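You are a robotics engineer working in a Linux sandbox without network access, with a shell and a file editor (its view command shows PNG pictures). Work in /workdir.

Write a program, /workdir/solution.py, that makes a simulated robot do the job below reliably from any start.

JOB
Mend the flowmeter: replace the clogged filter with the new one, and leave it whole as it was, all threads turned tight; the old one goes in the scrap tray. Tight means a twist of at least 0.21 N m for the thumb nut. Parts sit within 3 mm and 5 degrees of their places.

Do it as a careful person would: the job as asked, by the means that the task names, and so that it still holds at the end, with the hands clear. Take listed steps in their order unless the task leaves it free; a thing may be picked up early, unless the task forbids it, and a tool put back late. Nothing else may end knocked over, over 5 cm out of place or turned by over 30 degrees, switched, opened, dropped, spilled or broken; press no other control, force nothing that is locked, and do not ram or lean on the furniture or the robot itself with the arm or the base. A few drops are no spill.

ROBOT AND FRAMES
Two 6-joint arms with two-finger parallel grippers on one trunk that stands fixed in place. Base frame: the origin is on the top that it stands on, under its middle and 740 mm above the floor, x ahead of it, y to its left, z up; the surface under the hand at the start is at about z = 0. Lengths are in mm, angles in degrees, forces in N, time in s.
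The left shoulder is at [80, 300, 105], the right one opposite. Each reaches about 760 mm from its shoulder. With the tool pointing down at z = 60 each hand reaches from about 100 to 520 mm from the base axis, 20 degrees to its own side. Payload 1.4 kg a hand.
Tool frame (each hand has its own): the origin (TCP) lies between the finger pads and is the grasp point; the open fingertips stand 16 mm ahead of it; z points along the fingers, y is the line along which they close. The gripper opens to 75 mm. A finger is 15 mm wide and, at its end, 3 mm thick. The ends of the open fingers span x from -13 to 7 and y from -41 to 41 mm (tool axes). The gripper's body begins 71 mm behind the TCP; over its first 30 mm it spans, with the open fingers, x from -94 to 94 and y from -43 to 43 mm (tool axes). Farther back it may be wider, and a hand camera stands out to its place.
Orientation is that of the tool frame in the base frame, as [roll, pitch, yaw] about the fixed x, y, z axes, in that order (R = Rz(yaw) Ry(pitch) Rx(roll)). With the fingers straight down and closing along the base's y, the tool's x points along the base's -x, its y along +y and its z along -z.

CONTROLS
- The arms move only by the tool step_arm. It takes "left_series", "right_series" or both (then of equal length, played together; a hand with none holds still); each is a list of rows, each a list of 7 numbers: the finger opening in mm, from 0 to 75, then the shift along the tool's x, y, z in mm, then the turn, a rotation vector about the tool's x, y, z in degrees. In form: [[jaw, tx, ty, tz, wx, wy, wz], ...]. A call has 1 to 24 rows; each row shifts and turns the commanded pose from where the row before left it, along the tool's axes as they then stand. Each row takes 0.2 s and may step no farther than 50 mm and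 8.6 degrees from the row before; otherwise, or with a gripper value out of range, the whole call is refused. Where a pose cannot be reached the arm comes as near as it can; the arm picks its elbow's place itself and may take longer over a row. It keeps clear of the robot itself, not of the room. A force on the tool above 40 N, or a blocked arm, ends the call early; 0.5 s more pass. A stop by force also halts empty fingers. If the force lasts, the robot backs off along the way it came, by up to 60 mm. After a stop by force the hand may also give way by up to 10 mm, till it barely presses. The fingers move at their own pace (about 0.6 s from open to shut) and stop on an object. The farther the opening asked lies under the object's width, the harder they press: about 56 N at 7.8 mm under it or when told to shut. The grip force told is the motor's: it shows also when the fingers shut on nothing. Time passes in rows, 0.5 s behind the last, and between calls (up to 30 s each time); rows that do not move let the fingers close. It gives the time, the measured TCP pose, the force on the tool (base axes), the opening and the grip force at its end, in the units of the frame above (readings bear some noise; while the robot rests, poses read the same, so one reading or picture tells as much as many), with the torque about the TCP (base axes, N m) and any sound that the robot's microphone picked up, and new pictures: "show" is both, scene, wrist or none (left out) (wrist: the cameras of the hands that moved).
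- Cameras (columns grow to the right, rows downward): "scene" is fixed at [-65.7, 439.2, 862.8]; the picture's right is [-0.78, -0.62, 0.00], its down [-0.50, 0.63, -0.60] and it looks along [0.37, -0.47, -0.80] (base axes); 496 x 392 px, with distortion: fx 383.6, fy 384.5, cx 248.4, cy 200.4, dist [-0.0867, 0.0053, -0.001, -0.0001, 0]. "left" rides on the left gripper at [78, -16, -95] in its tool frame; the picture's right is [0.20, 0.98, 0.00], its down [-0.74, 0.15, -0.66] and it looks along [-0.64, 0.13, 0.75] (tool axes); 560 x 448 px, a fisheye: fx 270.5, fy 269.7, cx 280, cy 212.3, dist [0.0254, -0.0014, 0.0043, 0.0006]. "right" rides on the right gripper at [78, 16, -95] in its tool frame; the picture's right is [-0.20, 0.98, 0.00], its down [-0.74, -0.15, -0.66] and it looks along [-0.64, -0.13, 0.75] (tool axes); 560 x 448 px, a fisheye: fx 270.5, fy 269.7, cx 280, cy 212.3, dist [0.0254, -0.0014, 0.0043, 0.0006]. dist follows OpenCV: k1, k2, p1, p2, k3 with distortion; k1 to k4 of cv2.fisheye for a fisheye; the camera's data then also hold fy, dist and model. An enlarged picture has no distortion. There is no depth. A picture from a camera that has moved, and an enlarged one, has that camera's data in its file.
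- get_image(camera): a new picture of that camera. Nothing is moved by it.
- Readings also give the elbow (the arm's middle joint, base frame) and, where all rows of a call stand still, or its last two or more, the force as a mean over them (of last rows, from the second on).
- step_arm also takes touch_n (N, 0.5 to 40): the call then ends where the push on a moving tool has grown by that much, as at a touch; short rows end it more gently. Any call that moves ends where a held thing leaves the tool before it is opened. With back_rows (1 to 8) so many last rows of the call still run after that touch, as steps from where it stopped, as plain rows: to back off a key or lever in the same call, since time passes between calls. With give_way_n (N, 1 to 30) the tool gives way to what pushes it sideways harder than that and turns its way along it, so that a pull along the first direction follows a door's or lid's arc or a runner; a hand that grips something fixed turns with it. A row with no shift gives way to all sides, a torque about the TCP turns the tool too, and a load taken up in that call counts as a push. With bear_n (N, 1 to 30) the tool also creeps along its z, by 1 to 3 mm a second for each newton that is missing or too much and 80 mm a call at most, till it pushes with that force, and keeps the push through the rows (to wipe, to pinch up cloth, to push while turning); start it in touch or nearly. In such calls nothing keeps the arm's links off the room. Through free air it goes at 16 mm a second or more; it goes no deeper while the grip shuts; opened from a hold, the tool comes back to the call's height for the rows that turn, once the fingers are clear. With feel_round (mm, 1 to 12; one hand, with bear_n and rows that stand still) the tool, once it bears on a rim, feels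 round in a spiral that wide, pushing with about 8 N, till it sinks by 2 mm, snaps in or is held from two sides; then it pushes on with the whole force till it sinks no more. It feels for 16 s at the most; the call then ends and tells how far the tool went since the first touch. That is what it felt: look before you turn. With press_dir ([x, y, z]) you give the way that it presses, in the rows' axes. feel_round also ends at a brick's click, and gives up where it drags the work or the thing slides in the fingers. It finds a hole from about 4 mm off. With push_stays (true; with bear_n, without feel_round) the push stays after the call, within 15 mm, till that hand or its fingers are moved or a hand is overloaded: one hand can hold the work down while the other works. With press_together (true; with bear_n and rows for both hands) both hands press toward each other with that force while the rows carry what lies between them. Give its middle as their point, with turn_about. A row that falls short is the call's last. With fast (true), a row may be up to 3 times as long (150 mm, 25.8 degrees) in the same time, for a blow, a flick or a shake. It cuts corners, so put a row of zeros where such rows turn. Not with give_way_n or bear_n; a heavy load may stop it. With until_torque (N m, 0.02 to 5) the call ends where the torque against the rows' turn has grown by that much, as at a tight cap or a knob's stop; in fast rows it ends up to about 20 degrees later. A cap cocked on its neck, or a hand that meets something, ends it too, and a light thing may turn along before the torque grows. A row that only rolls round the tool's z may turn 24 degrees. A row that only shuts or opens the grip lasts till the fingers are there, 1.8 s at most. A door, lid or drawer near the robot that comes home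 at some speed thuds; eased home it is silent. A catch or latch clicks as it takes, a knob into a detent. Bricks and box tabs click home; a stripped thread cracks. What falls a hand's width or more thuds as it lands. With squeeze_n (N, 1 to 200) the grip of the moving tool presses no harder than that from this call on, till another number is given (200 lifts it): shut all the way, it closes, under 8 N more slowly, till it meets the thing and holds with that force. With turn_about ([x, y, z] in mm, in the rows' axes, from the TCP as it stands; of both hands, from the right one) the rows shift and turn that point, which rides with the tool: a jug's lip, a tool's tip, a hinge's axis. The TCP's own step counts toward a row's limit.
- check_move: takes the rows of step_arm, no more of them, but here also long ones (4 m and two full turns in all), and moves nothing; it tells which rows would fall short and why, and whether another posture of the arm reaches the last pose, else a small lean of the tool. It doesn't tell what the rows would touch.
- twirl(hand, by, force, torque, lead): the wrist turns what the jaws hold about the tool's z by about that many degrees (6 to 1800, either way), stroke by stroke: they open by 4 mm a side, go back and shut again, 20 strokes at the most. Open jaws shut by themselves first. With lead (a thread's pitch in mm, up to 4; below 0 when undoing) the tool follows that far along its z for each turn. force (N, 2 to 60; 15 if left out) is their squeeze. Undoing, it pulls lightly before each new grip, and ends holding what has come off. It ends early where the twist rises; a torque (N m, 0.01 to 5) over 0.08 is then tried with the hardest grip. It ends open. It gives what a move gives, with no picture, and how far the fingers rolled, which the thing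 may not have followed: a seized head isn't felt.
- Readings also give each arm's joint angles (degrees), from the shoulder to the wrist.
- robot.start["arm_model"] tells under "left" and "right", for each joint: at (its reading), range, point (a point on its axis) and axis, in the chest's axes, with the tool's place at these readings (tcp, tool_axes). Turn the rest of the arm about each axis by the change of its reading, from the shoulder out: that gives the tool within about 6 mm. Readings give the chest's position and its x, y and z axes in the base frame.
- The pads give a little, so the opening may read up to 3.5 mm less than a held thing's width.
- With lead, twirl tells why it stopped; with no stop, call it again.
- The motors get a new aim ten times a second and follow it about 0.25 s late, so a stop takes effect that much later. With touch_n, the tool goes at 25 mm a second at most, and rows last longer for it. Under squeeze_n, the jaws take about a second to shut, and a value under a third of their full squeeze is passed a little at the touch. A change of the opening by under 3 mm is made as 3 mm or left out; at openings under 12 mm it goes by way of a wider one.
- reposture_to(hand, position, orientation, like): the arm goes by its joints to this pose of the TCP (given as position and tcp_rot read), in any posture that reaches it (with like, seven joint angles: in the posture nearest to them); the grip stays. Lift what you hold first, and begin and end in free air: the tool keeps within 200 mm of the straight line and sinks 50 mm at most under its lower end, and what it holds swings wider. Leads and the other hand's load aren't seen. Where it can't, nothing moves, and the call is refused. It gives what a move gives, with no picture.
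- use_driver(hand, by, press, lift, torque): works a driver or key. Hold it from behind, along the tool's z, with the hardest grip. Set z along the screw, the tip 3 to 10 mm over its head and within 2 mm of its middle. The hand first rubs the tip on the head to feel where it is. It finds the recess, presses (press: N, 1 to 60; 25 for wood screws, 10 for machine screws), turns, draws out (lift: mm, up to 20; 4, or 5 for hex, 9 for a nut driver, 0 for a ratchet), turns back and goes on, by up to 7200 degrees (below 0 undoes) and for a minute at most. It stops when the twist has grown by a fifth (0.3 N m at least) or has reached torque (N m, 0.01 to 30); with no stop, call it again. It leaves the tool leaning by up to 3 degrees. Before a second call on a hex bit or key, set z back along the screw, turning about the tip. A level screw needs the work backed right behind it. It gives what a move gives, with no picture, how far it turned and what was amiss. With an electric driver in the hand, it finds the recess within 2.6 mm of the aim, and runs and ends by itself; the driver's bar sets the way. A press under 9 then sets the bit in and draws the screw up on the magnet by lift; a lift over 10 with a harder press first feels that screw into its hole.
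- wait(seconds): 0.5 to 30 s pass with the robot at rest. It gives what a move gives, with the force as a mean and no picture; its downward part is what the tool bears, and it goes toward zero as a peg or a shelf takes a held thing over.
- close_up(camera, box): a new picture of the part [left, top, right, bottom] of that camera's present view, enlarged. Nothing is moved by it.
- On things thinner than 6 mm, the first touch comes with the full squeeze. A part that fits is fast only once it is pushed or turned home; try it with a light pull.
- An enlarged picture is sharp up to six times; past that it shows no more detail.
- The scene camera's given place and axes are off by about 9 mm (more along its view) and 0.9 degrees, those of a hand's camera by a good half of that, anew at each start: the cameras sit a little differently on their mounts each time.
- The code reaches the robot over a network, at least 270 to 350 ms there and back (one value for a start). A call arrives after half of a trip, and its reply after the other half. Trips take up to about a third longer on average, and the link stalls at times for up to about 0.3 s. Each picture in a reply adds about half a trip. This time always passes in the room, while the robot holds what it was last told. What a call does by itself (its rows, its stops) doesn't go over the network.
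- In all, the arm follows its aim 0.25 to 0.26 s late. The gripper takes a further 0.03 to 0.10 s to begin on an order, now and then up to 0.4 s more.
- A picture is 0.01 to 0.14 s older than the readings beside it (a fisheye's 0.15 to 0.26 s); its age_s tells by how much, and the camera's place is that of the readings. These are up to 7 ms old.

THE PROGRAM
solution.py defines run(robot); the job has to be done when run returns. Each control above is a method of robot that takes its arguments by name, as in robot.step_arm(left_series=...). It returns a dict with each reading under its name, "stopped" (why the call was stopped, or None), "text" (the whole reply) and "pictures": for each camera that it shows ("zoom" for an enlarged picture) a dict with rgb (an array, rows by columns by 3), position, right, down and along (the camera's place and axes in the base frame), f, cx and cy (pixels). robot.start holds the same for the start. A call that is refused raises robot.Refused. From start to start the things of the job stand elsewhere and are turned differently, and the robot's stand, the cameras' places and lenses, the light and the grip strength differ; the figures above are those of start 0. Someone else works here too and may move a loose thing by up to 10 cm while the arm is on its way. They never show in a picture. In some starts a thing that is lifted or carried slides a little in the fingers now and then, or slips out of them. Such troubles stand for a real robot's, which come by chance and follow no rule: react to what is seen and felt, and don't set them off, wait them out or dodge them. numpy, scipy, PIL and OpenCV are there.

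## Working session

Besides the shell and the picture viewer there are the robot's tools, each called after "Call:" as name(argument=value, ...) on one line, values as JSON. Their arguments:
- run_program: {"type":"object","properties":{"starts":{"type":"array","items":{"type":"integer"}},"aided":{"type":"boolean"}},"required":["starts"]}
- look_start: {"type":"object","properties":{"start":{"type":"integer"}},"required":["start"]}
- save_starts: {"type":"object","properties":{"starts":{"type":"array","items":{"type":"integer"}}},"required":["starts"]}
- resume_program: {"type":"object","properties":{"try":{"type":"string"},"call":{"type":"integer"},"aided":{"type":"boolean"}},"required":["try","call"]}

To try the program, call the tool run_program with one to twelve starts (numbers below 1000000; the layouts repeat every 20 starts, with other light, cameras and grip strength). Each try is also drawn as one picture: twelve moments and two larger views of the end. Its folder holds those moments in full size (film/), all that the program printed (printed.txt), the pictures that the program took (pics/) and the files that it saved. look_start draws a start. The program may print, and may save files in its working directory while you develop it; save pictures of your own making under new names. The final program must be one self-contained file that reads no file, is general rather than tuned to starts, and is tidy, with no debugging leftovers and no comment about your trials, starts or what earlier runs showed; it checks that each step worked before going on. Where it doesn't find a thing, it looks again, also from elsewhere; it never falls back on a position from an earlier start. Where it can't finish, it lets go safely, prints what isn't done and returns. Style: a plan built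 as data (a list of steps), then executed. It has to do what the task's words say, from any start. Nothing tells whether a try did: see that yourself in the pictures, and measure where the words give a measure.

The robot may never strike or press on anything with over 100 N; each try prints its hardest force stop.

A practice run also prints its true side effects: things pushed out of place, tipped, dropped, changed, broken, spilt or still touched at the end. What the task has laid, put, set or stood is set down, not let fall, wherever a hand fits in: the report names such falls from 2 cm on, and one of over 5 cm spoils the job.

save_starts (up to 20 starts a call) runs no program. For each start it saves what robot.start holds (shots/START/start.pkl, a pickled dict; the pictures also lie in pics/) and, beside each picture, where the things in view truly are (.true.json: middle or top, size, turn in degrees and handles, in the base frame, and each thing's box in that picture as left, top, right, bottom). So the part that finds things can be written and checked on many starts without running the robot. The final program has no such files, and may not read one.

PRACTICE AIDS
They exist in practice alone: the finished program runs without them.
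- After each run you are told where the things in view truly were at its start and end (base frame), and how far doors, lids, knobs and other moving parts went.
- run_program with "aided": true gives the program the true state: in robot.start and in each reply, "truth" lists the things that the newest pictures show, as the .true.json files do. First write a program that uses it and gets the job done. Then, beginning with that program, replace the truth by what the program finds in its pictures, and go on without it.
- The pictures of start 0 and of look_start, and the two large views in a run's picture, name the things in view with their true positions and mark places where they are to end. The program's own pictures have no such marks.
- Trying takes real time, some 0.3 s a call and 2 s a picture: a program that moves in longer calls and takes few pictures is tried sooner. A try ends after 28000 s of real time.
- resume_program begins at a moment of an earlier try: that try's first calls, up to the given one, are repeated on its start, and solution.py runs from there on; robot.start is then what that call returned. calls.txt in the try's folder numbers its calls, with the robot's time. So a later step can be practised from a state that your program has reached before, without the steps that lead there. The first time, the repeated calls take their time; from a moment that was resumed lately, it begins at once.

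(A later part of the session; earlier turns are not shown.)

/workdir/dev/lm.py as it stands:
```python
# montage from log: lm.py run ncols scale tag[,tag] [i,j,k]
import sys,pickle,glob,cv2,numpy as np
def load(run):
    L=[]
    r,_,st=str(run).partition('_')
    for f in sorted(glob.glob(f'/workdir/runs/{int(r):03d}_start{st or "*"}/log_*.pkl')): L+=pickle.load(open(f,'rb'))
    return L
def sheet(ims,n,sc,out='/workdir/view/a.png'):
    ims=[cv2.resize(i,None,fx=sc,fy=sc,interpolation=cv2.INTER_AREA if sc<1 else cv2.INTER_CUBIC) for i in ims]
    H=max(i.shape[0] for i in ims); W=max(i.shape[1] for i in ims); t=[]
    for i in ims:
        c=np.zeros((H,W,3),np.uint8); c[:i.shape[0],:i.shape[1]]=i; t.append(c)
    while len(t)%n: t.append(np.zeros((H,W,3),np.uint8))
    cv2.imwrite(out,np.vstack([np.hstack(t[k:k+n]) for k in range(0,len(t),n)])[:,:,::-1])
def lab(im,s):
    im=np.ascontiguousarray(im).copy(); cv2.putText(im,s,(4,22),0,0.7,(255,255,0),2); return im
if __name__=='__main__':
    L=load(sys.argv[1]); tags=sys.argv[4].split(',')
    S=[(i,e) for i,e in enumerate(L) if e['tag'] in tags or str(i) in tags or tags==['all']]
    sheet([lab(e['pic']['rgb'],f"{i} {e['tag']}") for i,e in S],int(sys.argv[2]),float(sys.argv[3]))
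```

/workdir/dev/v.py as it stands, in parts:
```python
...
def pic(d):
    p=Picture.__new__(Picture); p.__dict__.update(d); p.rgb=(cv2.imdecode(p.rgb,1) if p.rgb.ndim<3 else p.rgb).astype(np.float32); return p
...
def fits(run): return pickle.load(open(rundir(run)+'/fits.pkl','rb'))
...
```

```bash
cd /workdir; awk '$1>=630 && $1<=725' runs/021_start5/trace.txt | cut -c1-190; grep -n "tray" runs/021_start5/trace.txt | head -8| cut -c1-190; ls runs/021_start5/film runs/021_start5/pics | head -30; grep -n " 64[0-9]\.\| 63[0-9]\." runs/021_start5/calls.txt | cut -c1-200
```

```text
 630.4   slide [179.8 284.8  14.7] off [-0.5 -0.1  1.2] F [-1.4, -1.1, -0.4]
 630.4   let_go flow straightener
 631.6    grip (60,) 60.2 0.1
 633.0  check_place flow straightener
 633.0   sight flow straightener left True #101 share 0.96 n 352 [180.  285.7   0.9] 55.6 err[0.  1.7 0.9] yaw 55.0 tilt 0
 633.0  == MARK (10, 'put the clogged filter in the scrap tray') call 302 rt 513
 633.0  locate scrap tray
 633.0   best left [-60]
 641.1   !! ["left joints allow a turn about the tool's z of: [50.0, -190.0]", 'the left forearm leant on something, up to 9 N', 'heard: thud, thud, thud']
 642.4   travel left [ -80.8 -264.4   70. ] off [14.7  6.2  5.1] lag [-0.5 -0.2 -0.5  0.3  0.6  0.7]
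 642.4   sight scrap tray left False #102 share 0.06 n 16
 642.4   spot scrap tray
 642.4    sight scrap tray left True #115 share 0.83 n 116 [-180.2 -240.4    3.1] 57.9 err[-0.2  1.6  3.1] yaw -31.0 tilt 0
 642.4   best left [-40]
 654.6   travel left [-180.2 -240.4   70. ] off [-1.1 -2.4  5.1] lag [ 0.   0.1 -0.1  0.3  0.1  0.2]
 654.6   sight scrap tray left True #116 share 0.63 n 142 [-181.9 -240.7   -0.1] 58.8 err[-1.9  1.3 -0.1] yaw -31.0 tilt 0
 654.6  locate clogged filter
 654.6   best left [-20]
 663.8   travel left [  0.    0.  107.2] off [ 0.8 -1.5  1. ] lag [-0.1 -0.2  0.2  0.1 -0.3  0. ]
 663.8   look_at_meter True #117 share 1.00 n 187 [ 0.1 -0.6  0.2  0.   0.  -0. ]
 663.8   sight clogged filter left True #118 share 0.90 n 205 [-0.4 -0.2 50.4] -0.0 err[ 0.6 -0.2  0. ] yaw 0.0 tilt 0
 663.8  take clogged filter
 663.8   best left [  0.  -36.  -96.7]
 667.3   grip (60,) 60.5 0.1
 669.3   travel left [-0.4 -0.2 93.6] off [-0.8 -0.7 -1.2] lag [ 0.  -0.1 -0.   0.4 -0.3 -0.1]
 669.3   look_at_meter True #119 share 0.98 n 197 [-0.3  0.3 -0.3 -0.  -0.  -0. ]
 669.3   sight clogged filter left True #120 share 0.96 n 215 [-1.  -0.2 50. ] -0.0 err[ 0.  -0.2 -0.4] yaw 0.0 tilt 0
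 674.0   ease_down [-1.  -0.2 62. ] off [-0.   0.6 -0.4]
 676.0   grip (0, 20) 47.0 15.6
 677.4   slide [-1.  -0.2 73. ] off [ 0.1 -0.2 -3.9] F [-1.2, 1.4, -2.0]
 678.5   slide [-1.  -0.2 76.8] off [ 0.   0.1 -3.3] F [1.0, -1.3, -0.6]
 679.7   slide [-1.  -0.2 80.6] off [ 0.2  0.1 -1.9] F [-0.4, 0.1, -1.6]
 679.7  locate scrap tray
 679.7   best left [-40]
 685.6   travel left [-181.9 -240.7   69.9] off [ 3.4 -1.2  7.9] lag [-0.1 -0.4  0.2  0.2 -0.1  0.1]
 685.6   sight scrap tray left True #121 share 0.69 n 142 [-183.1 -239.9   -0.5] 58.7 err[-3.1  2.1 -0.5] yaw -31.0 tilt 0
 685.6  put
 685.6   check_hold True #122 share 0.82 n 221 [-179.5 -243.6   68.2] lean 9.8 yaw -90.2 hold [ 1.4 -0.2 25.8] err[0.7 0.3 0.6] yaw 269.0 tilt 10
 694.7   travel left [-182.9 -239.7   29.8] off [-0.7 -0.5  3.2] lag [-0.1 -0.4  0.4 -0.2 -0.1 -0.1]
 694.7   check_hold True #123 share 0.76 n 205 [-183.5 -241.3   22.7] lean 1.3 yaw -61.1 hold [ 0.6  0.1 26.4] err[ 0.4 -0.1  0.3] yaw -61.0 tilt 1
 700.5   ease_down [-183.1 -239.    17.4] off [ 0.1  0.1 -0. ]
 701.7   slide [-183.1 -239.    12.4] off [-0.3 -0.9  2.8] F [0.1, -2.5, 2.7]
 702.7   slide [-183.1 -239.    10.2] off [ 0.2 -1.   4.4] F [0.2, -1.5, 3.9]
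 703.7   slide [-183.1 -239.    13.6] off [-0.1  0.1  1.4] F [-0.5, 1.8, 0.0]
 703.7   let_go clogged filter
 704.9    grip (60,) 60.2 0.0
 706.4  locate scrap tray
 706.4   best left [-40]
 714.8   travel left [-183.1 -239.9   69.5] off [-0.8  0.6  3.7] lag [-0.  -0.3  0.5 -0.1 -0.1 -0. ]
 714.8   sight scrap tray left True #124 share 0.65 n 147 [-182.8 -240.     0.1] 58.5 err[-2.8  2.   0.1] yaw -31.0 tilt 0
 714.8  locate clogged filter
 714.8   best left [-40]
 722.0   travel left [-183.3 -239.9   61.8] off [0.3 0.7 2.9] lag [-0.2 -0.   0.2  0.1 -0.4 -0.2]
 722.0   sight clogged filter left True #125 share 0.83 n 246 [-183.9 -240.4    4.8] -60.7 err[ 0.1 -0.4  0.4] yaw -61.0 tilt 0
 722.0  == MARK (11, 'fit the new filter') call 349 rt 596
 722.0  locate new filter
 722.0   best left [40]
27:  42.0  == MARK (4, 'find the scrap tray') call 24 rt 29
29:  44.5  spot scrap tray
30:  44.5   sight scrap tray scene False #25 share 0.11 n 27
31:  44.5   sight scrap tray scene False #38 share 0.09 n 19
33:  56.0  spot scrap tray
34:  56.0   sight scrap tray left True #51 share 0.26 n 52 [ -80.8 -264.4    6.1] -22.2 err[ 11.2 -14.4   6.1] yaw -23.0 tilt 0
233: 633.0  == MARK (10, 'put the clogged filter in the scrap tray') call 302 rt 513
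234: 633.0  locate scrap tray
runs/021_start5/film:
00_0s.png
01_33s.png
02_69s.png
03_124s.png
04_181s.png
05_259s.png
06_402s.png
07_545s.png
08_695s.png
09_817s.png
10_959s.png
11_1093s.png

runs/021_start5/pics:
000_left.json
000_left.png
000_right.json
000_right.png
000_scene.json
000_scene.png
010_scene.json
010_scene.png
011_zoom.json
011_zoom.png
016_zoom.json
016_zoom.png
018_left.json
018_left.png
021_left.json
299:299 630.4 s step_arm
300:300 631.6 s step_arm
301:301 633.0 s step_arm
302:302 633.3 s close_up
303:303 635.5 s step_arm
304:304 641.1 s step_arm
305:305 642.4 s step_arm
306:306 642.7 s close_up
307:307 643.3 s get_image
308:308 644.4 s close_up
```

```bash
cd /workdir; grep "MARK\|!!\|EXC\|free_spot" runs/021_start1/trace.txt | cut -c1-160; awk '/MARK \(12/,/EXC put/' runs/021_start1/trace.txt | cut -c1-190 | head -90
```

```text
   0.0  == MARK (0, 'raise the hands') call 0 rt 0
  13.5  == MARK (1, 'find the flowmeter') call 6 rt 6
  14.8  == MARK (2, 'calibrate the nearer arm') call 9 rt 10
  38.0  == MARK (3, 'find the new filter') call 21 rt 26
  53.9  == MARK (4, 'find the scrap tray') call 33 rt 39
  58.3  == MARK (5, 'take off thumb nut 1') call 36 rt 45
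 219.8  == MARK (6, 'take off thumb nut 2') call 103 rt 167
 372.7  == MARK (7, 'take off thumb nut 3') call 169 rt 293
 532.0  == MARK (8, 'set the inlet nozzle aside') call 239 rt 419
 540.1  free_spot [ 50. 270.   0.]
 587.1  == MARK (9, 'set the flow straightener aside') call 277 rt 466
 591.2  free_spot [-230. -290.    0.]
 632.0  == MARK (10, 'put the clogged filter in the scrap tray') call 305 rt 504
 716.7  == MARK (11, 'fit the new filter') call 353 rt 594
 763.5  == MARK (12, 'fit the flow straightener') call 382 rt 631
 810.2  == MARK (13, 'fit the inlet nozzle') call 412 rt 669
 912.2   EXC put Failed('the inlet nozzle does not go down to its place')
 925.2    !! step_arm stopped in row 1 (left hand): the force on the tool passed its limit at 40 N (the readings are from after the stop); the commanded pose is
 925.2    EXC move Failed('the left arm was stopped: stopped in row 1 (left hand): the force on the tool passed its limit at 40 N (the readings are from after t
 925.2    EXC slide Failed('the left arm was stopped: stopped in row 1 (left hand): the force on the tool passed its limit at 40 N (the readings are from after 
 925.2    EXC ease_down Failed('the left arm was stopped: stopped in row 1 (left hand): the force on the tool passed its limit at 40 N (the readings are from af
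 925.2    EXC put Failed('the left arm was stopped: stopped in row 1 (left hand): the force on the tool passed its limit at 40 N (the readings are from after th
 925.2   EXC recover Failed('the left arm was stopped: stopped in row 1 (left hand): the force on the tool passed its limit at 40 N (the readings are from after
1034.0   EXC put Failed('the inlet nozzle does not go down to its place')
1147.4   EXC put Failed('the inlet nozzle does not go down to its place')
1258.1   EXC put Failed('the inlet nozzle does not go down to its place')
 763.5  == MARK (12, 'fit the flow straightener') call 382 rt 631
 763.5  locate flow straightener
 763.5   best left [-40]
 771.4   travel left [-230.7 -290.7   65.2] off [-2.6  3.5  3.9] lag [-0.6  0.3 -0.4  0.1 -0.1 -0.5]
 771.4   sight flow straightener left True #152 share 0.92 n 314 [-231.4 -291.8    1.2] -68.1 err[-1.4 -2.8  1.2] yaw -68.0 tilt 0
 771.4  take flow straightener
 771.4   best left [ 15.  -78.3  -9.8]
 774.4   grip (60,) 59.8 0.0
 776.8   travel left [-231.4 -291.8   51.2] off [-3.2  1.8  0.6] lag [-0.4  0.6 -0.8  0.2 -0.1 -0.3]
 776.8   sight flow straightener left True #153 share 0.94 n 346 [-230.1 -291.2    0.9] -68.1 err[-0.1 -2.2  0.9] yaw -68.0 tilt 0
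 782.3   ease_down [-230.1 -291.2   14.9] off [ 0.4  0.6 -1.1]
 784.4   grip (0, 20) 46.5 16.3
 785.9   slide [-230.1 -291.2   25.9] off [ 1.2  0.9 -3. ] F [1.0, -2.8, -1.0]
 787.1   slide [-230.1 -291.2   27.9] off [-0.2  1.2 -2. ] F [0.9, -0.7, 0.0]
 787.1  put
 787.1   check_hold True #154 share 0.92 n 296 [-230.2 -290.9   13.2] lean 0.3 yaw -68.2 hold [ 3.9 -0.  28.5] err[-0.1 -1.8  0.2] yaw -68.0 tilt 0
 794.6   travel left [ -0.9   0.1 106.7] off [4.9 1.9 1.6] lag [-0.8  0.4 -0.6  0.1 -0.2 -0.7]
 794.6   look_at_meter True #155 share 0.99 n 140 [ 0.7 -0.6  0.6  0.1  0.1 -0. ]
 794.6   check_hold True #156 share 0.92 n 301 [ 4.4  1.3 94.7] lean 0.1 yaw -0.1 hold [ 3.7  0.  28.6] err[ 0.4  0.3 -0.3] yaw 0.0 tilt 0
 802.7   ease_down [-1.1  0.1 93.7] off [ 0.4 -0.  -1.1]
 804.1   slide [-1.1  0.1 86.7] off [0.4 0.9 2.7] F [-0.2, 0.3, -0.8]
 805.2   slide [-1.1  0.1 84.5] off [ 0.4 -0.2  2.6] F [3.6, 0.0, 1.0]
 806.4   slide [-1.1  0.1 82.1] off [1.  1.2 3.6] F [-1.9, -0.4, 0.6]
 807.5   slide [-1.1  0.1 84.7] off [ 0.4 -0.1  1.4] F [2.4, 0.9, -0.6]
 807.5   let_go flow straightener
 808.8    grip (60,) 60.5 0.0
 810.2  check_place flow straightener
 810.2   look_at_meter True #157 share 0.93 n 132 [-0.3  0.3 -0.3 -0.  -0.  -0. ]
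 810.2   sight flow straightener left True #158 share 0.94 n 264 [ 1.2  0.1 73. ] -0.1 err[ 0.2  0.1 -1. ] yaw 1.0 tilt 0
 810.2  == MARK (13, 'fit the inlet nozzle') call 412 rt 669
 810.2  locate inlet nozzle
 810.2   best left [0]
 816.6   travel left [ 47.7 269.7 104.2] off [5.5 2.1 4.1] lag [-0.6 -0.9  1.  -0.4 -0.2 -0.7]
 816.6   sight inlet nozzle left True #159 share 0.88 n 176 [ 47.9 268.9   0.3] 42.2 err[0.5 0.4 0.3] yaw 42.0 tilt 0
 816.6  take inlet nozzle
 816.6   best left [15.  31.7 -9.8]
 819.5   grip (70,) 69.5 0.0
 821.0   travel left [ 47.9 268.9  90.3] off [ 2.  -0.1  1.3] lag [-0.5 -0.8  1.  -0.1 -0.2 -0.5]
 821.0   sight inlet nozzle left True #160 share 0.93 n 183 [ 48.1 268.5   0. ] 42.0 err[ 0.8 -0.2  0. ] yaw 42.0 tilt 0
 825.6   ease_down [ 48.1 268.5  50. ] off [-0.7  0.  -0.7]
 827.1   grip (0, 45) 56.7 43.1
 828.7   slide [ 48.1 268.5  61. ] off [-2.4 -1.7 -8.1] F [-3.4, -2.0, -3.6]
 829.8   slide [ 48.1 268.5  63. ] off [-2.7 -1.  -7.6] F [-1.0, -0.9, -0.7]
 829.8  put
 829.8   check_hold True #161 share 0.83 n 188 [ 45.6 268.    6.7] lean 0.9 yaw 42.1 hold [12.5  0.3 63.4] err[0.7 1.5 0.4] yaw 42.0 tilt 1
 836.6   travel left [ -1.4   0.2 172.6] off [-2.7  1.   1.6] lag [-0.6 -1.3  0.4 -0.3 -0.1 -0.4]
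 836.6   look_at_meter True #162 share 1.00 n 91 [-0.1  0.1 -0.  -0.  -0.  -0. ]
 836.6   check_hold True #163 share 0.80 n 170 [ -2.5   0.9 125.7] lean 0.2 yaw 0.0 hold [12.6  0.3 63.3] err[-0.6  0.  -0.2] yaw 0.0 tilt 0
 844.4   ease_down [ -1.3   0.2 159.6] off [-0.   0.1 -1.8]
 845.6   slide [ -1.3   0.2 152.6] off [1.  0.3 2.3] F [1.2, -0.7, -1.3]
 847.0   slide [ -1.3   0.2 147.8] off [0.9 0.5 1.4] F [1.2, -0.4, -0.9]
 848.2   slide [ -1.3   0.2 142.2] off [0.1 0.9 1.8] F [1.5, 0.3, -1.1]
 849.5   slide [ -1.3   0.2 137.1] off [0.5 1.2 1.6] F [1.4, -0.5, -1.0]
 850.8   slide [ -1.3   0.2 131.7] off [1.  0.9 1. ] F [1.1, 0.0, -1.4]
 852.1   slide [ -1.3   0.2 125.7] off [0.7 1.4 1.2] F [0.7, -0.1, -1.1]
 853.5   slide [ -1.3   0.2 119.9] off [0.7 1.1 1.1] F [1.3, -0.3, -2.5]
 854.8   slide [ -1.3   0.2 114. ] off [0.8 1.3 5.9] F [1.4, -0.1, 1.8]
 856.5   slide [ -1.3   0.2 133.8] off [-0.2  1.2  0.9] F [1.2, 0.4, -1.9]
 856.5   look_at_meter True #164 share 0.95 n 112 [-0.1  0.   0.   0.  -0.  -0. ]
 856.5   check_hold True #165 share 0.72 n 127 [-0.5  1.2 86.3] lean 0.5 yaw 0.2 hold [13.2  0.1 63.1] err[-0.2  0.2  0.1] yaw 0.0 tilt 1
 862.3   ease_down [ -1.2   0.2 122.8] off [-0.   0.4 -0.1]
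 863.7   slide [ -1.2   0.2 115.8] off [-0.5 -0.8  4.3] F [0.0, 0.0, 1.7]
 864.8   slide [ -1.2   0.2 113.1] off [-0.2 -0.9  6.9] F [0.9, 1.0, 1.1]
 866.7   slide [ -1.2   0.2 134. ] off [-0.1 -1.6  0.8] F [-1.3, 1.1, -4.4]
 866.7   look_at_meter True #166 share 0.92 n 110 [ 0.1  0.2 -0.3 -0.   0.  -0. ]
 866.7   check_hold True #167 share 0.72 n 127 [-0.5 -1.1 86.6] lean 0.3 yaw 0.1 hold [14.1 -0.1 62.8] err[-0.3 -0.2 -0.5] yaw 0.0 tilt 0
 874.5   ease_down [  0.5   0.2 123. ] off [ 2.3 -0.6  4.6]
 876.2   slide [  0.5   0.2 116. ] off [ 6.4 -0.4  7.7] F [0.9, 3.1, 8.2]
 878.0   slide [  0.5   0.2 137.6] off [  5.8  -1.3 -10.3] F [-0.8, 0.2, -2.4]
 878.0   look_at_meter True #168 share 0.92 n 109 [-0.2 -0.5  0.1  0.  -0.   0. ]
 878.0   check_hold True #169 share 0.73 n 142 [-0.4 -1.6 78.4] lean 8.9 yaw 2.9 hold [21.9 -0.7 61. ] err[ 1.1  0.2 -1.7] yaw 2.0 tilt 8
 886.2   ease_down [ -2.4  -0.  127.6] off [ 1.5 -0.9  0. ]
 887.7   slide [ -2.4  -0.  120.6] off [ 1.5 -1.   5.9] F [2.9, -0.2, -0.9]
 889.4   slide [ -2.4  -0.  140.4] off [-15.    2.1  -4.5] F [-1.7, 0.7, -3.1]
 889.4   look_at_meter True #170 share 0.97 n 114 [ 0.2  0.2  0.1 -0.   0.   0. ]
 889.4   check_hold True #171 share 0.76 n 153 [-21.4   3.6  87.5] lean 3.4 yaw -1.1 hold [22.7 -0.3 59.2] err[-0.4 -0.6  0.5] yaw -1.0 tilt 4
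 897.6   ease_down [  0.5   1.4 128.1] off [-10.4  -1.1   1.1]
 899.3   slide [  0.5   1.4 121.1] off [-10.3   0.1   7.8] F [-10.1, -0.7, 15.9]
 901.2   slide [  0.5   1.4 142.9] off [ -8.1  -0.7 -12.4] F [-7.6, -0.7, 2.8]
 901.2   look_at_meter True #172 share 1.00 n 114 [ 0.9 -1.2 -0.1  0.1  0.1 -0. ]
 901.2   check_hold True #173 share 0.74 n 150 [-16.    0.4  82.1] lean 7.2 yaw -1.0 hold [25.9  0.  57.8] err[ 1.5  0.7 -0.3] yaw -1.0 tilt 7
 909.0   ease_down [  0.4  -1.7 132.2] off [-6.9 -2.4 -1.7]
 910.5   slide [  0.4  -1.7 125.2] off [-6.1 -2.1  5.1] F [-14.4, -1.6, 12.7]
 912.2   slide [  0.4  -1.7 144.3] off [15.6 -5.6 -6.5] F [-7.1, -3.1, -1.4]
 912.2   EXC put Failed('the inlet nozzle does not go down to its place')
```

View /workdir/runs/021_start1/film.png

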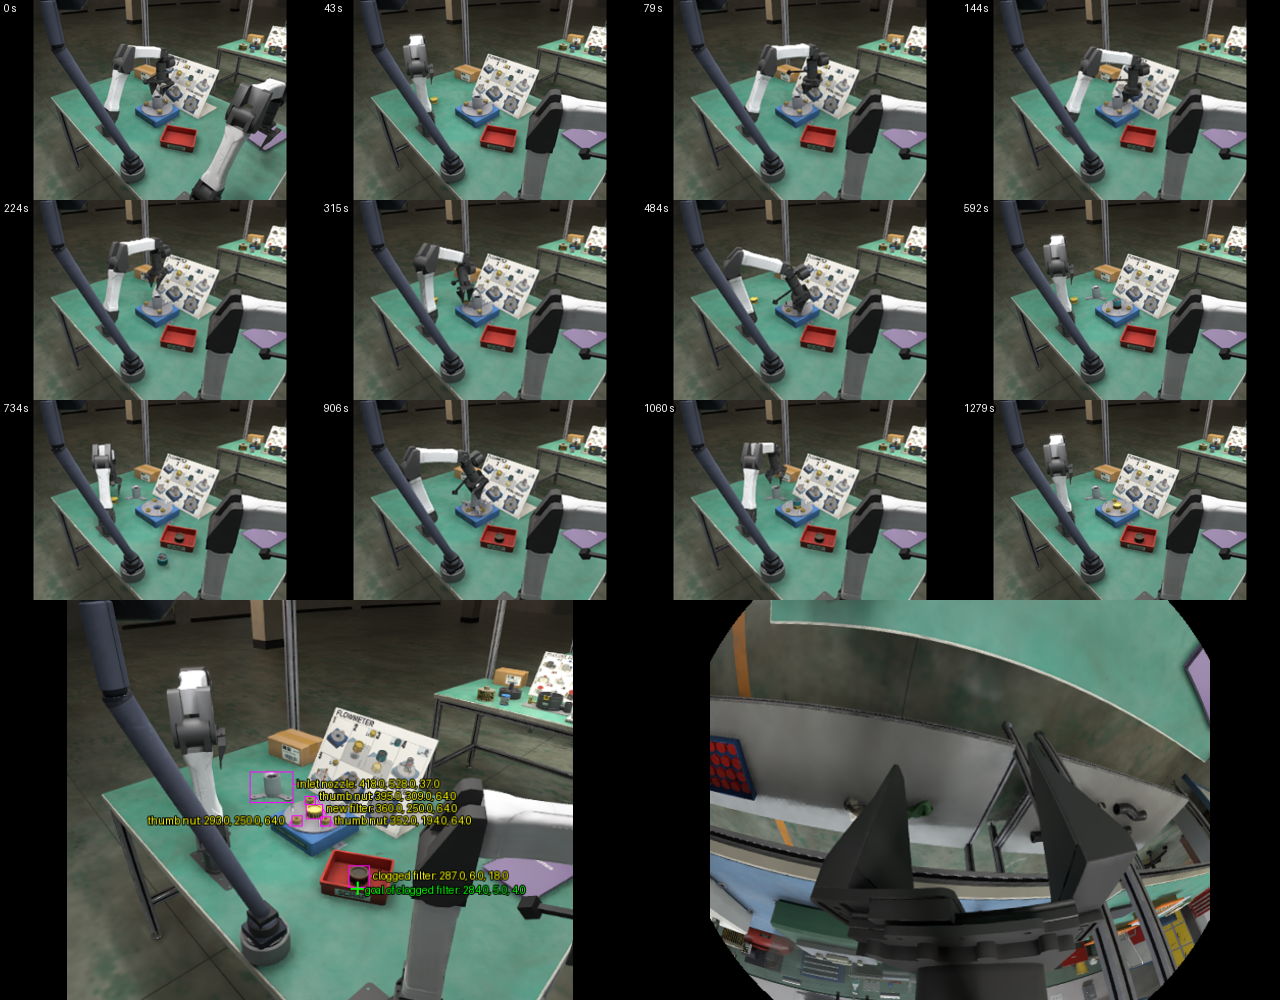

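```bash
cd /workdir; awk '/MARK \(7/,/MARK \(9/' runs/021_start1/trace.txt | tail -n +12 | cut -c1-170 | grep -v "grip\|slide"; cd dev; python3 - <<'EOF'
from v import *
F=fits('21_1'); L=[(i,e) for i,e in enumerate(F) if e['who']=='look_at_meter' and 480<e['t']<860]
print([(i,round(e['t'])) for i,e in L])
sheet([lab(pic(e['pic']).rgb.astype(np.uint8)[:330,100:460].copy(),'%d t%.0f'%(i,e['t'])) for i,e in L][:16],4,0.85)
EOF
```

```text
 390.0   ease_down [-34.  -58.9  69.1] off [-0.2  0.  -0.6]
 390.0  spin thumb nut 3
 488.7  let_go thumb nut 3
 491.6  locate thumb nut 3
 491.6   best left [0]
 495.2   travel left [-34.  -58.9 115.8] off [0.5 0.3 4.3] lag [-0.9  0.1 -0.   0.  -0.4 -1. ]
 495.2   look_at_meter True #58 share 0.90 n 261 [ 0.2 -0.2  0.1  0.  -0.   0. ]
 495.2   sight thumb nut 3 left True #59 share 0.81 n 143 [-33.4 -58.3  69.4] 0.0 err[ 0.6  0.7 -0.7] yaw 61.0 tilt 0
 495.2  take thumb nut 3
 495.2   best left [  0.  -62.4 -18.3]
 503.2   travel left [-33.4 -58.3 101.2] off [-1.6  1.8  0.8] lag [-1.   0.3 -0.4  0.1 -0.3 -0.9]
 503.2   look_at_meter True #60 share 0.78 n 177 [ 0.6 -0.2  0.2 -0.   0.  -0. ]
 503.2   sight thumb nut 3 left True #61 share 0.81 n 130 [-33.6 -58.8  69.2] 0.0 err[ 0.4  0.2 -0.9] yaw 61.0 tilt 0
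 509.2   ease_down [-33.6 -58.8  75.7] off [ 0.1 -0.5 -0.3]
 515.2  put
 515.2   check_hold True #62 share 0.93 n 110 [-34.  -57.6  96.5] lean 0.2 yaw -0.1 hold [ 2.  0. 22.] err[-1.   1.4 -0.6] yaw 60.0 tilt 0
 520.1   travel left [ 34.6 -59.1  78. ] off [-2.3  0.6 -2.7] lag [-0.8 -0.1 -0.9  0.7 -0.  -1. ]
 520.1   look_at_meter True #63 share 0.82 n 158 [ 0.4  0.1 -0.  -0.  -0.1  0. ]
 520.1   check_hold True #64 share 0.94 n 119 [ 31.4 -58.   69.2] lean 0.3 yaw 43.9 hold [ 2.  -0.  22.1] err[ 0.4 -0.1  0.1] yaw 104.0 tilt 0
 525.6   ease_down [ 34.5 -59.   65.1] off [ 0.6 -0.4  1. ]
 529.5   let_go thumb nut 3
 532.0  check_place thumb nut 3
 532.0   look_at_meter True #65 share 0.86 n 165 [-0.9 -0.2 -0.2 -0.  -0.1  0. ]
 532.0   sight thumb nut 3 left True #66 share 0.87 n 159 [ 32.8 -59.3  55.6] 44.1 err[-1.2  0.7 -0.5] yaw 104.0 tilt 0
 532.0  == MARK (8, 'set the inlet nozzle aside') call 239 rt 419
 540.1  travel left [-187.1  252.1  170.4] off [5.5 4.4 0.3] lag [-0.4 -0.9  0.5  0.3 -0.1 -0.5]
 540.1  free_spot [ 50. 270.   0.]
 540.1  locate inlet nozzle
 540.1   best left [0]
 545.0   travel left [  0.   0. 160.] off [-2.4  1.7 -0.9] lag [-0.6 -0.8  0.3  0.2 -0.2 -0.6]
 545.0   look_at_meter True #67 share 0.82 n 173 [-0.   0.9 -0.  -0.1  0.1 -0. ]
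 545.0   sight inlet nozzle left True #68 share 0.75 n 118 [ 0.2 -0.5 55.9] -0.1 err[ 0.2 -0.5 -0.1] yaw 0.0 tilt 0
 545.0  take inlet nozzle
 545.0   best left [ 15.  -10.   31.7]
 549.9   travel left [  0.2  -0.5 145.9] off [-1.3  1.5  1.8] lag [-0.7 -0.3 -0.1  0.4 -0.3 -0.7]
 549.9   look_at_meter True #69 share 0.84 n 189 [-0.   0.1  0.  -0.   0.  -0. ]
 549.9   sight inlet nozzle left True #70 share 0.72 n 110 [ 0.2 -0.  55.6] 0.1 err[ 0.2 -0.  -0.4] yaw 0.0 tilt 0
 558.3   ease_down [  0.2  -0.  105.6] off [-0.2  0.  -0.7]
 568.7  put
 568.7   check_hold True #71 share 0.85 n 180 [  2.4   0.6 121.5] lean 0.6 yaw 0.2 hold [13.3  0.3 63.7] err[ 0.   0.4 -0.4] yaw 0.0 tilt 0
 574.7   travel left [ 49.5 269.6  65.1] off [ 5.7 -2.2 -0.4] lag [-0.7 -0.8  0.3 -0.2 -0.2 -0.9]
 574.7   check_hold True #72 share 0.83 n 189 [ 55.5 267.8  15.5] lean 0.3 yaw 41.6 hold [13.4  0.3 63.8] err[ 2.4 -0.9  0.4] yaw 42.0 tilt 1
 580.9   ease_down [ 49.4 269.6  52.3] off [ 0.3 -0.5 -0.1]
 584.3   let_go inlet nozzle
 587.1  check_place inlet nozzle
 587.1   sight inlet nozzle left True #73 share 0.93 n 185 [ 47.7 269.7   0.2] 42.0 err[0.4 1.1 0.2] yaw 42.0 tilt 0
 587.1  == MARK (9, 'set the flow straightener aside') call 277 rt 466
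[(58, 495), (60, 503), (63, 520), (65, 532), (67, 545), (69, 550), (74, 597), (76, 603), (136, 667), (138, 675), (148, 751), (150, 764), (155, 795), (157, 810), (162, 837), (164, 856)]
```

View /workdir/view/a.png

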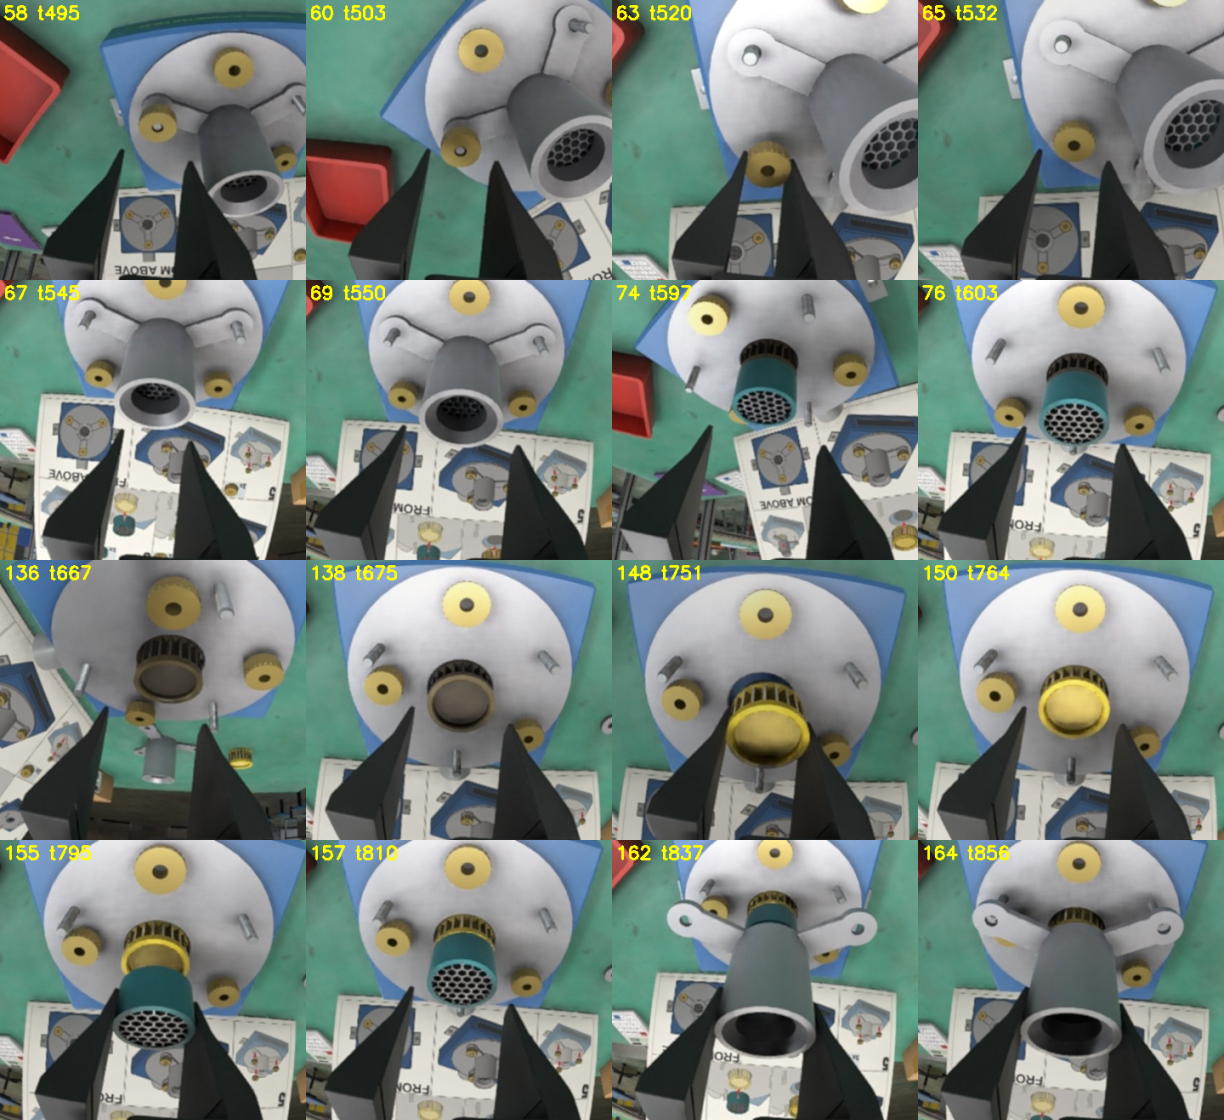

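```bash
cd /workdir; awk '$1>=596 && $1<=676' runs/021_start1/trace.txt | cut -c1-170 | grep -v "grip"; awk '$2>=600 && $2<=668' runs/021_start1/calls.txt | tr '\n' ';'; ls runs/021_start1/pics | grep -v json | awk -F_ '$1>=283 && $1<=325' | tr '\n' ' '
```

```text
 596.9   travel left [  0.   0. 138.] off [-2.6  7.9  2. ] lag [-0.6 -0.9  0.8 -0.2 -0.2 -0.5]
 596.9   look_at_meter True #74 share 0.87 n 108 [ 0.8  0.5 -0.3 -0.1  0.1  0. ]
 596.9   sight flow straightener left True #75 share 0.95 n 329 [ 1.4 -0.8 73.4] 0.0 err[ 0.4 -0.8 -0.6] yaw 0.0 tilt 0
 596.9  take flow straightener
 596.9   best left [ 15.   -9.9 -78. ]
 603.3   travel left [  1.4  -0.8 123.4] off [-2.4  1.6 -0.6] lag [-0.8 -0.4  0.1  0.2 -0.4 -0.8]
 603.3   look_at_meter True #76 share 0.97 n 135 [-0.2 -0.3 -0.1  0.  -0.  -0.1]
 603.3   sight flow straightener left True #77 share 0.95 n 313 [ 1.   0.  73.4] 0.0 err[ 0.   0.  -0.6] yaw 0.0 tilt 0
 608.2   ease_down [ 1.   0.  87.4] off [ 0.1 -0.   0.6]
 612.4   slide [ 1.   0.  98.4] off [-1.5  1.2 -2.9] F [1.0, 0.1, 0.3]
 613.9   slide [  1.   0. 105.] off [-1.1  1.7 -3.3] F [-3.1, 0.6, -1.6]
 613.9  put
 613.9   check_hold True #78 share 0.97 n 319 [-0.1  1.8 87.4] lean 0.1 yaw -0.4 hold [ 5.   0.1 29.8] err[-0.1  0.8 -0.6] yaw 0.0 tilt 0
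 620.4   travel left [-230.1 -289.9   30.3] off [-4.1  4.7  2.3] lag [-1.   0.6 -0.9  0.3 -0.3 -0.8]
 620.4   check_hold True #79 share 0.91 n 298 [-234.1 -285.4   18.3] lean 0.3 yaw -67.9 hold [ 5.   0.1 29.9] err[ 0.9 -0.3  2.3] yaw -68.0 tilt 0
 625.2   ease_down [-230.1 -289.9   17.3] off [ 0.3 -0.7  0.6]
 626.5   slide [-230.1 -289.9   12.3] off [ 0.5 -0.5  2.8] F [0.1, -1.3, 1.9]
 627.7   slide [-230.1 -289.9   10.1] off [ 0.4 -0.5  4.6] F [1.2, 0.5, 5.9]
 628.8   slide [-230.1 -289.9   13.7] off [ 0.6 -0.5  1.5] F [-0.4, 0.8, -0.5]
 628.8   let_go flow straightener
 632.0  check_place flow straightener
 632.0   sight flow straightener left True #80 share 0.94 n 347 [-230.7 -290.7    1.2] -68.1 err[-0.7 -1.7  1.2] yaw -68.0 tilt 0
 632.0  == MARK (10, 'put the clogged filter in the scrap tray') call 305 rt 504
 632.0  locate scrap tray
 632.0   best left [-20]
 636.0   travel left [ -86.2 -252.    70. ] off [-0.   4.   3.9] lag [-0.4  1.3 -1.8  0.6  0.1 -0.5]
 636.0   sight scrap tray left False #81 share 0.51 n 122
 636.0   spot scrap tray
 636.0    sight scrap tray left False #94 share 0.30 n 67
 636.0    sight scrap tray left False #107 share 0.23 n 47
 636.0    sight scrap tray left False #120 share 0.15 n 31
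 636.0   best left [60]
 653.6   travel left [ -86.2 -252.    70. ] off [ 2.1 -2.4 -0.4] lag [-0.4  1.1 -1.6  0.7 -0.  -0.7]
 653.6   sight scrap tray left False #121 share 0.42 n 105
 653.6   spot scrap tray
 653.6    sight scrap tray left True #134 share 0.27 n 61 [ -71.9 -238.6    0.2] -58.4 err[4.1 6.4 0.2] yaw 31.0 tilt 0
 653.6   best left [60]
 661.6   travel left [ -71.9 -238.6   70. ] off [ 3.4 -1.7 -1.8] lag [-0.6  0.6 -1.   0.6 -0.2 -0.8]
 661.6   sight scrap tray left True #135 share 0.69 n 181 [ -73.2 -239.8    0.2] -58.9 err[2.8 5.2 0.2] yaw 31.0 tilt 0
 661.6  locate clogged filter
 661.6   best left [80]
 667.4   travel left [  0.    0.  107.2] off [6.3 1.8 0. ] lag [-1.   0.  -0.8  1.1 -0.2 -1.4]
 667.4   look_at_meter True #136 share 1.00 n 157 [ 0.2 -0.5  0.1  0.   0.   0. ]
 667.4   sight clogged filter left True #137 share 0.87 n 197 [ 0.7  1.4 50.1] -0.0 err[-0.3  0.4 -0.3] yaw 0.0 tilt 0
 667.4  take clogged filter
 667.4   best left [  0.   -9.5 -51.8]
 674.7   travel left [ 0.7  1.4 93.3] off [-0.4 -0.4  3. ] lag [-0.9  0.  -0.4  0.7  0.1 -1.1]
 674.7   look_at_meter True #138 share 0.92 n 153 [-0.5 -0.5 -0.   0.  -0.   0. ]
 674.7   sight clogged filter left True #139 share 0.95 n 212 [ 1.   1.  50.2] -0.0 err[-0.  -0.  -0.2] yaw 0.0 tilt 0
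283 600.8 s step_arm;284 603.3 s step_arm;285 603.6 s get_image;286 604.2 s close_up;287 606.1 s step_arm;288 607.2 s step_arm;289 608.2 s step_arm;290 610.5 s step_arm;291 612.4 s step_arm;292 613.9 s step_arm;293 614.2 s close_up;294 615.9 s step_arm;295 620.4 s step_arm;296 620.8 s close_up;297 622.7 s step_arm;298 624.1 s step_arm;299 625.2 s step_arm;300 626.5 s step_arm;301 627.7 s step_arm;302 628.8 s step_arm;303 630.5 s step_arm;304 632.0 s step_arm;305 632.4 s close_up;306 636.0 s step_arm;307 636.4 s close_up;308 637.1 s get_image;309 638.2 s close_up;310 641.9 s close_up;311 645.4 s close_up;312 653.6 s step_arm;313 653.9 s close_up;314 654.7 s get_image;315 655.8 s close_up;316 661.6 s step_arm;317 662.1 s close_up;318 664.3 s step_arm;319 667.4 s step_arm;320 667.7 s get_image;285_scene.png 287_left.png 288_zoom.png 291_left.png 292_zoom.png 306_zoom.png 310_zoom.png 321_zoom.png 323_scene.png 325_left.png 
```

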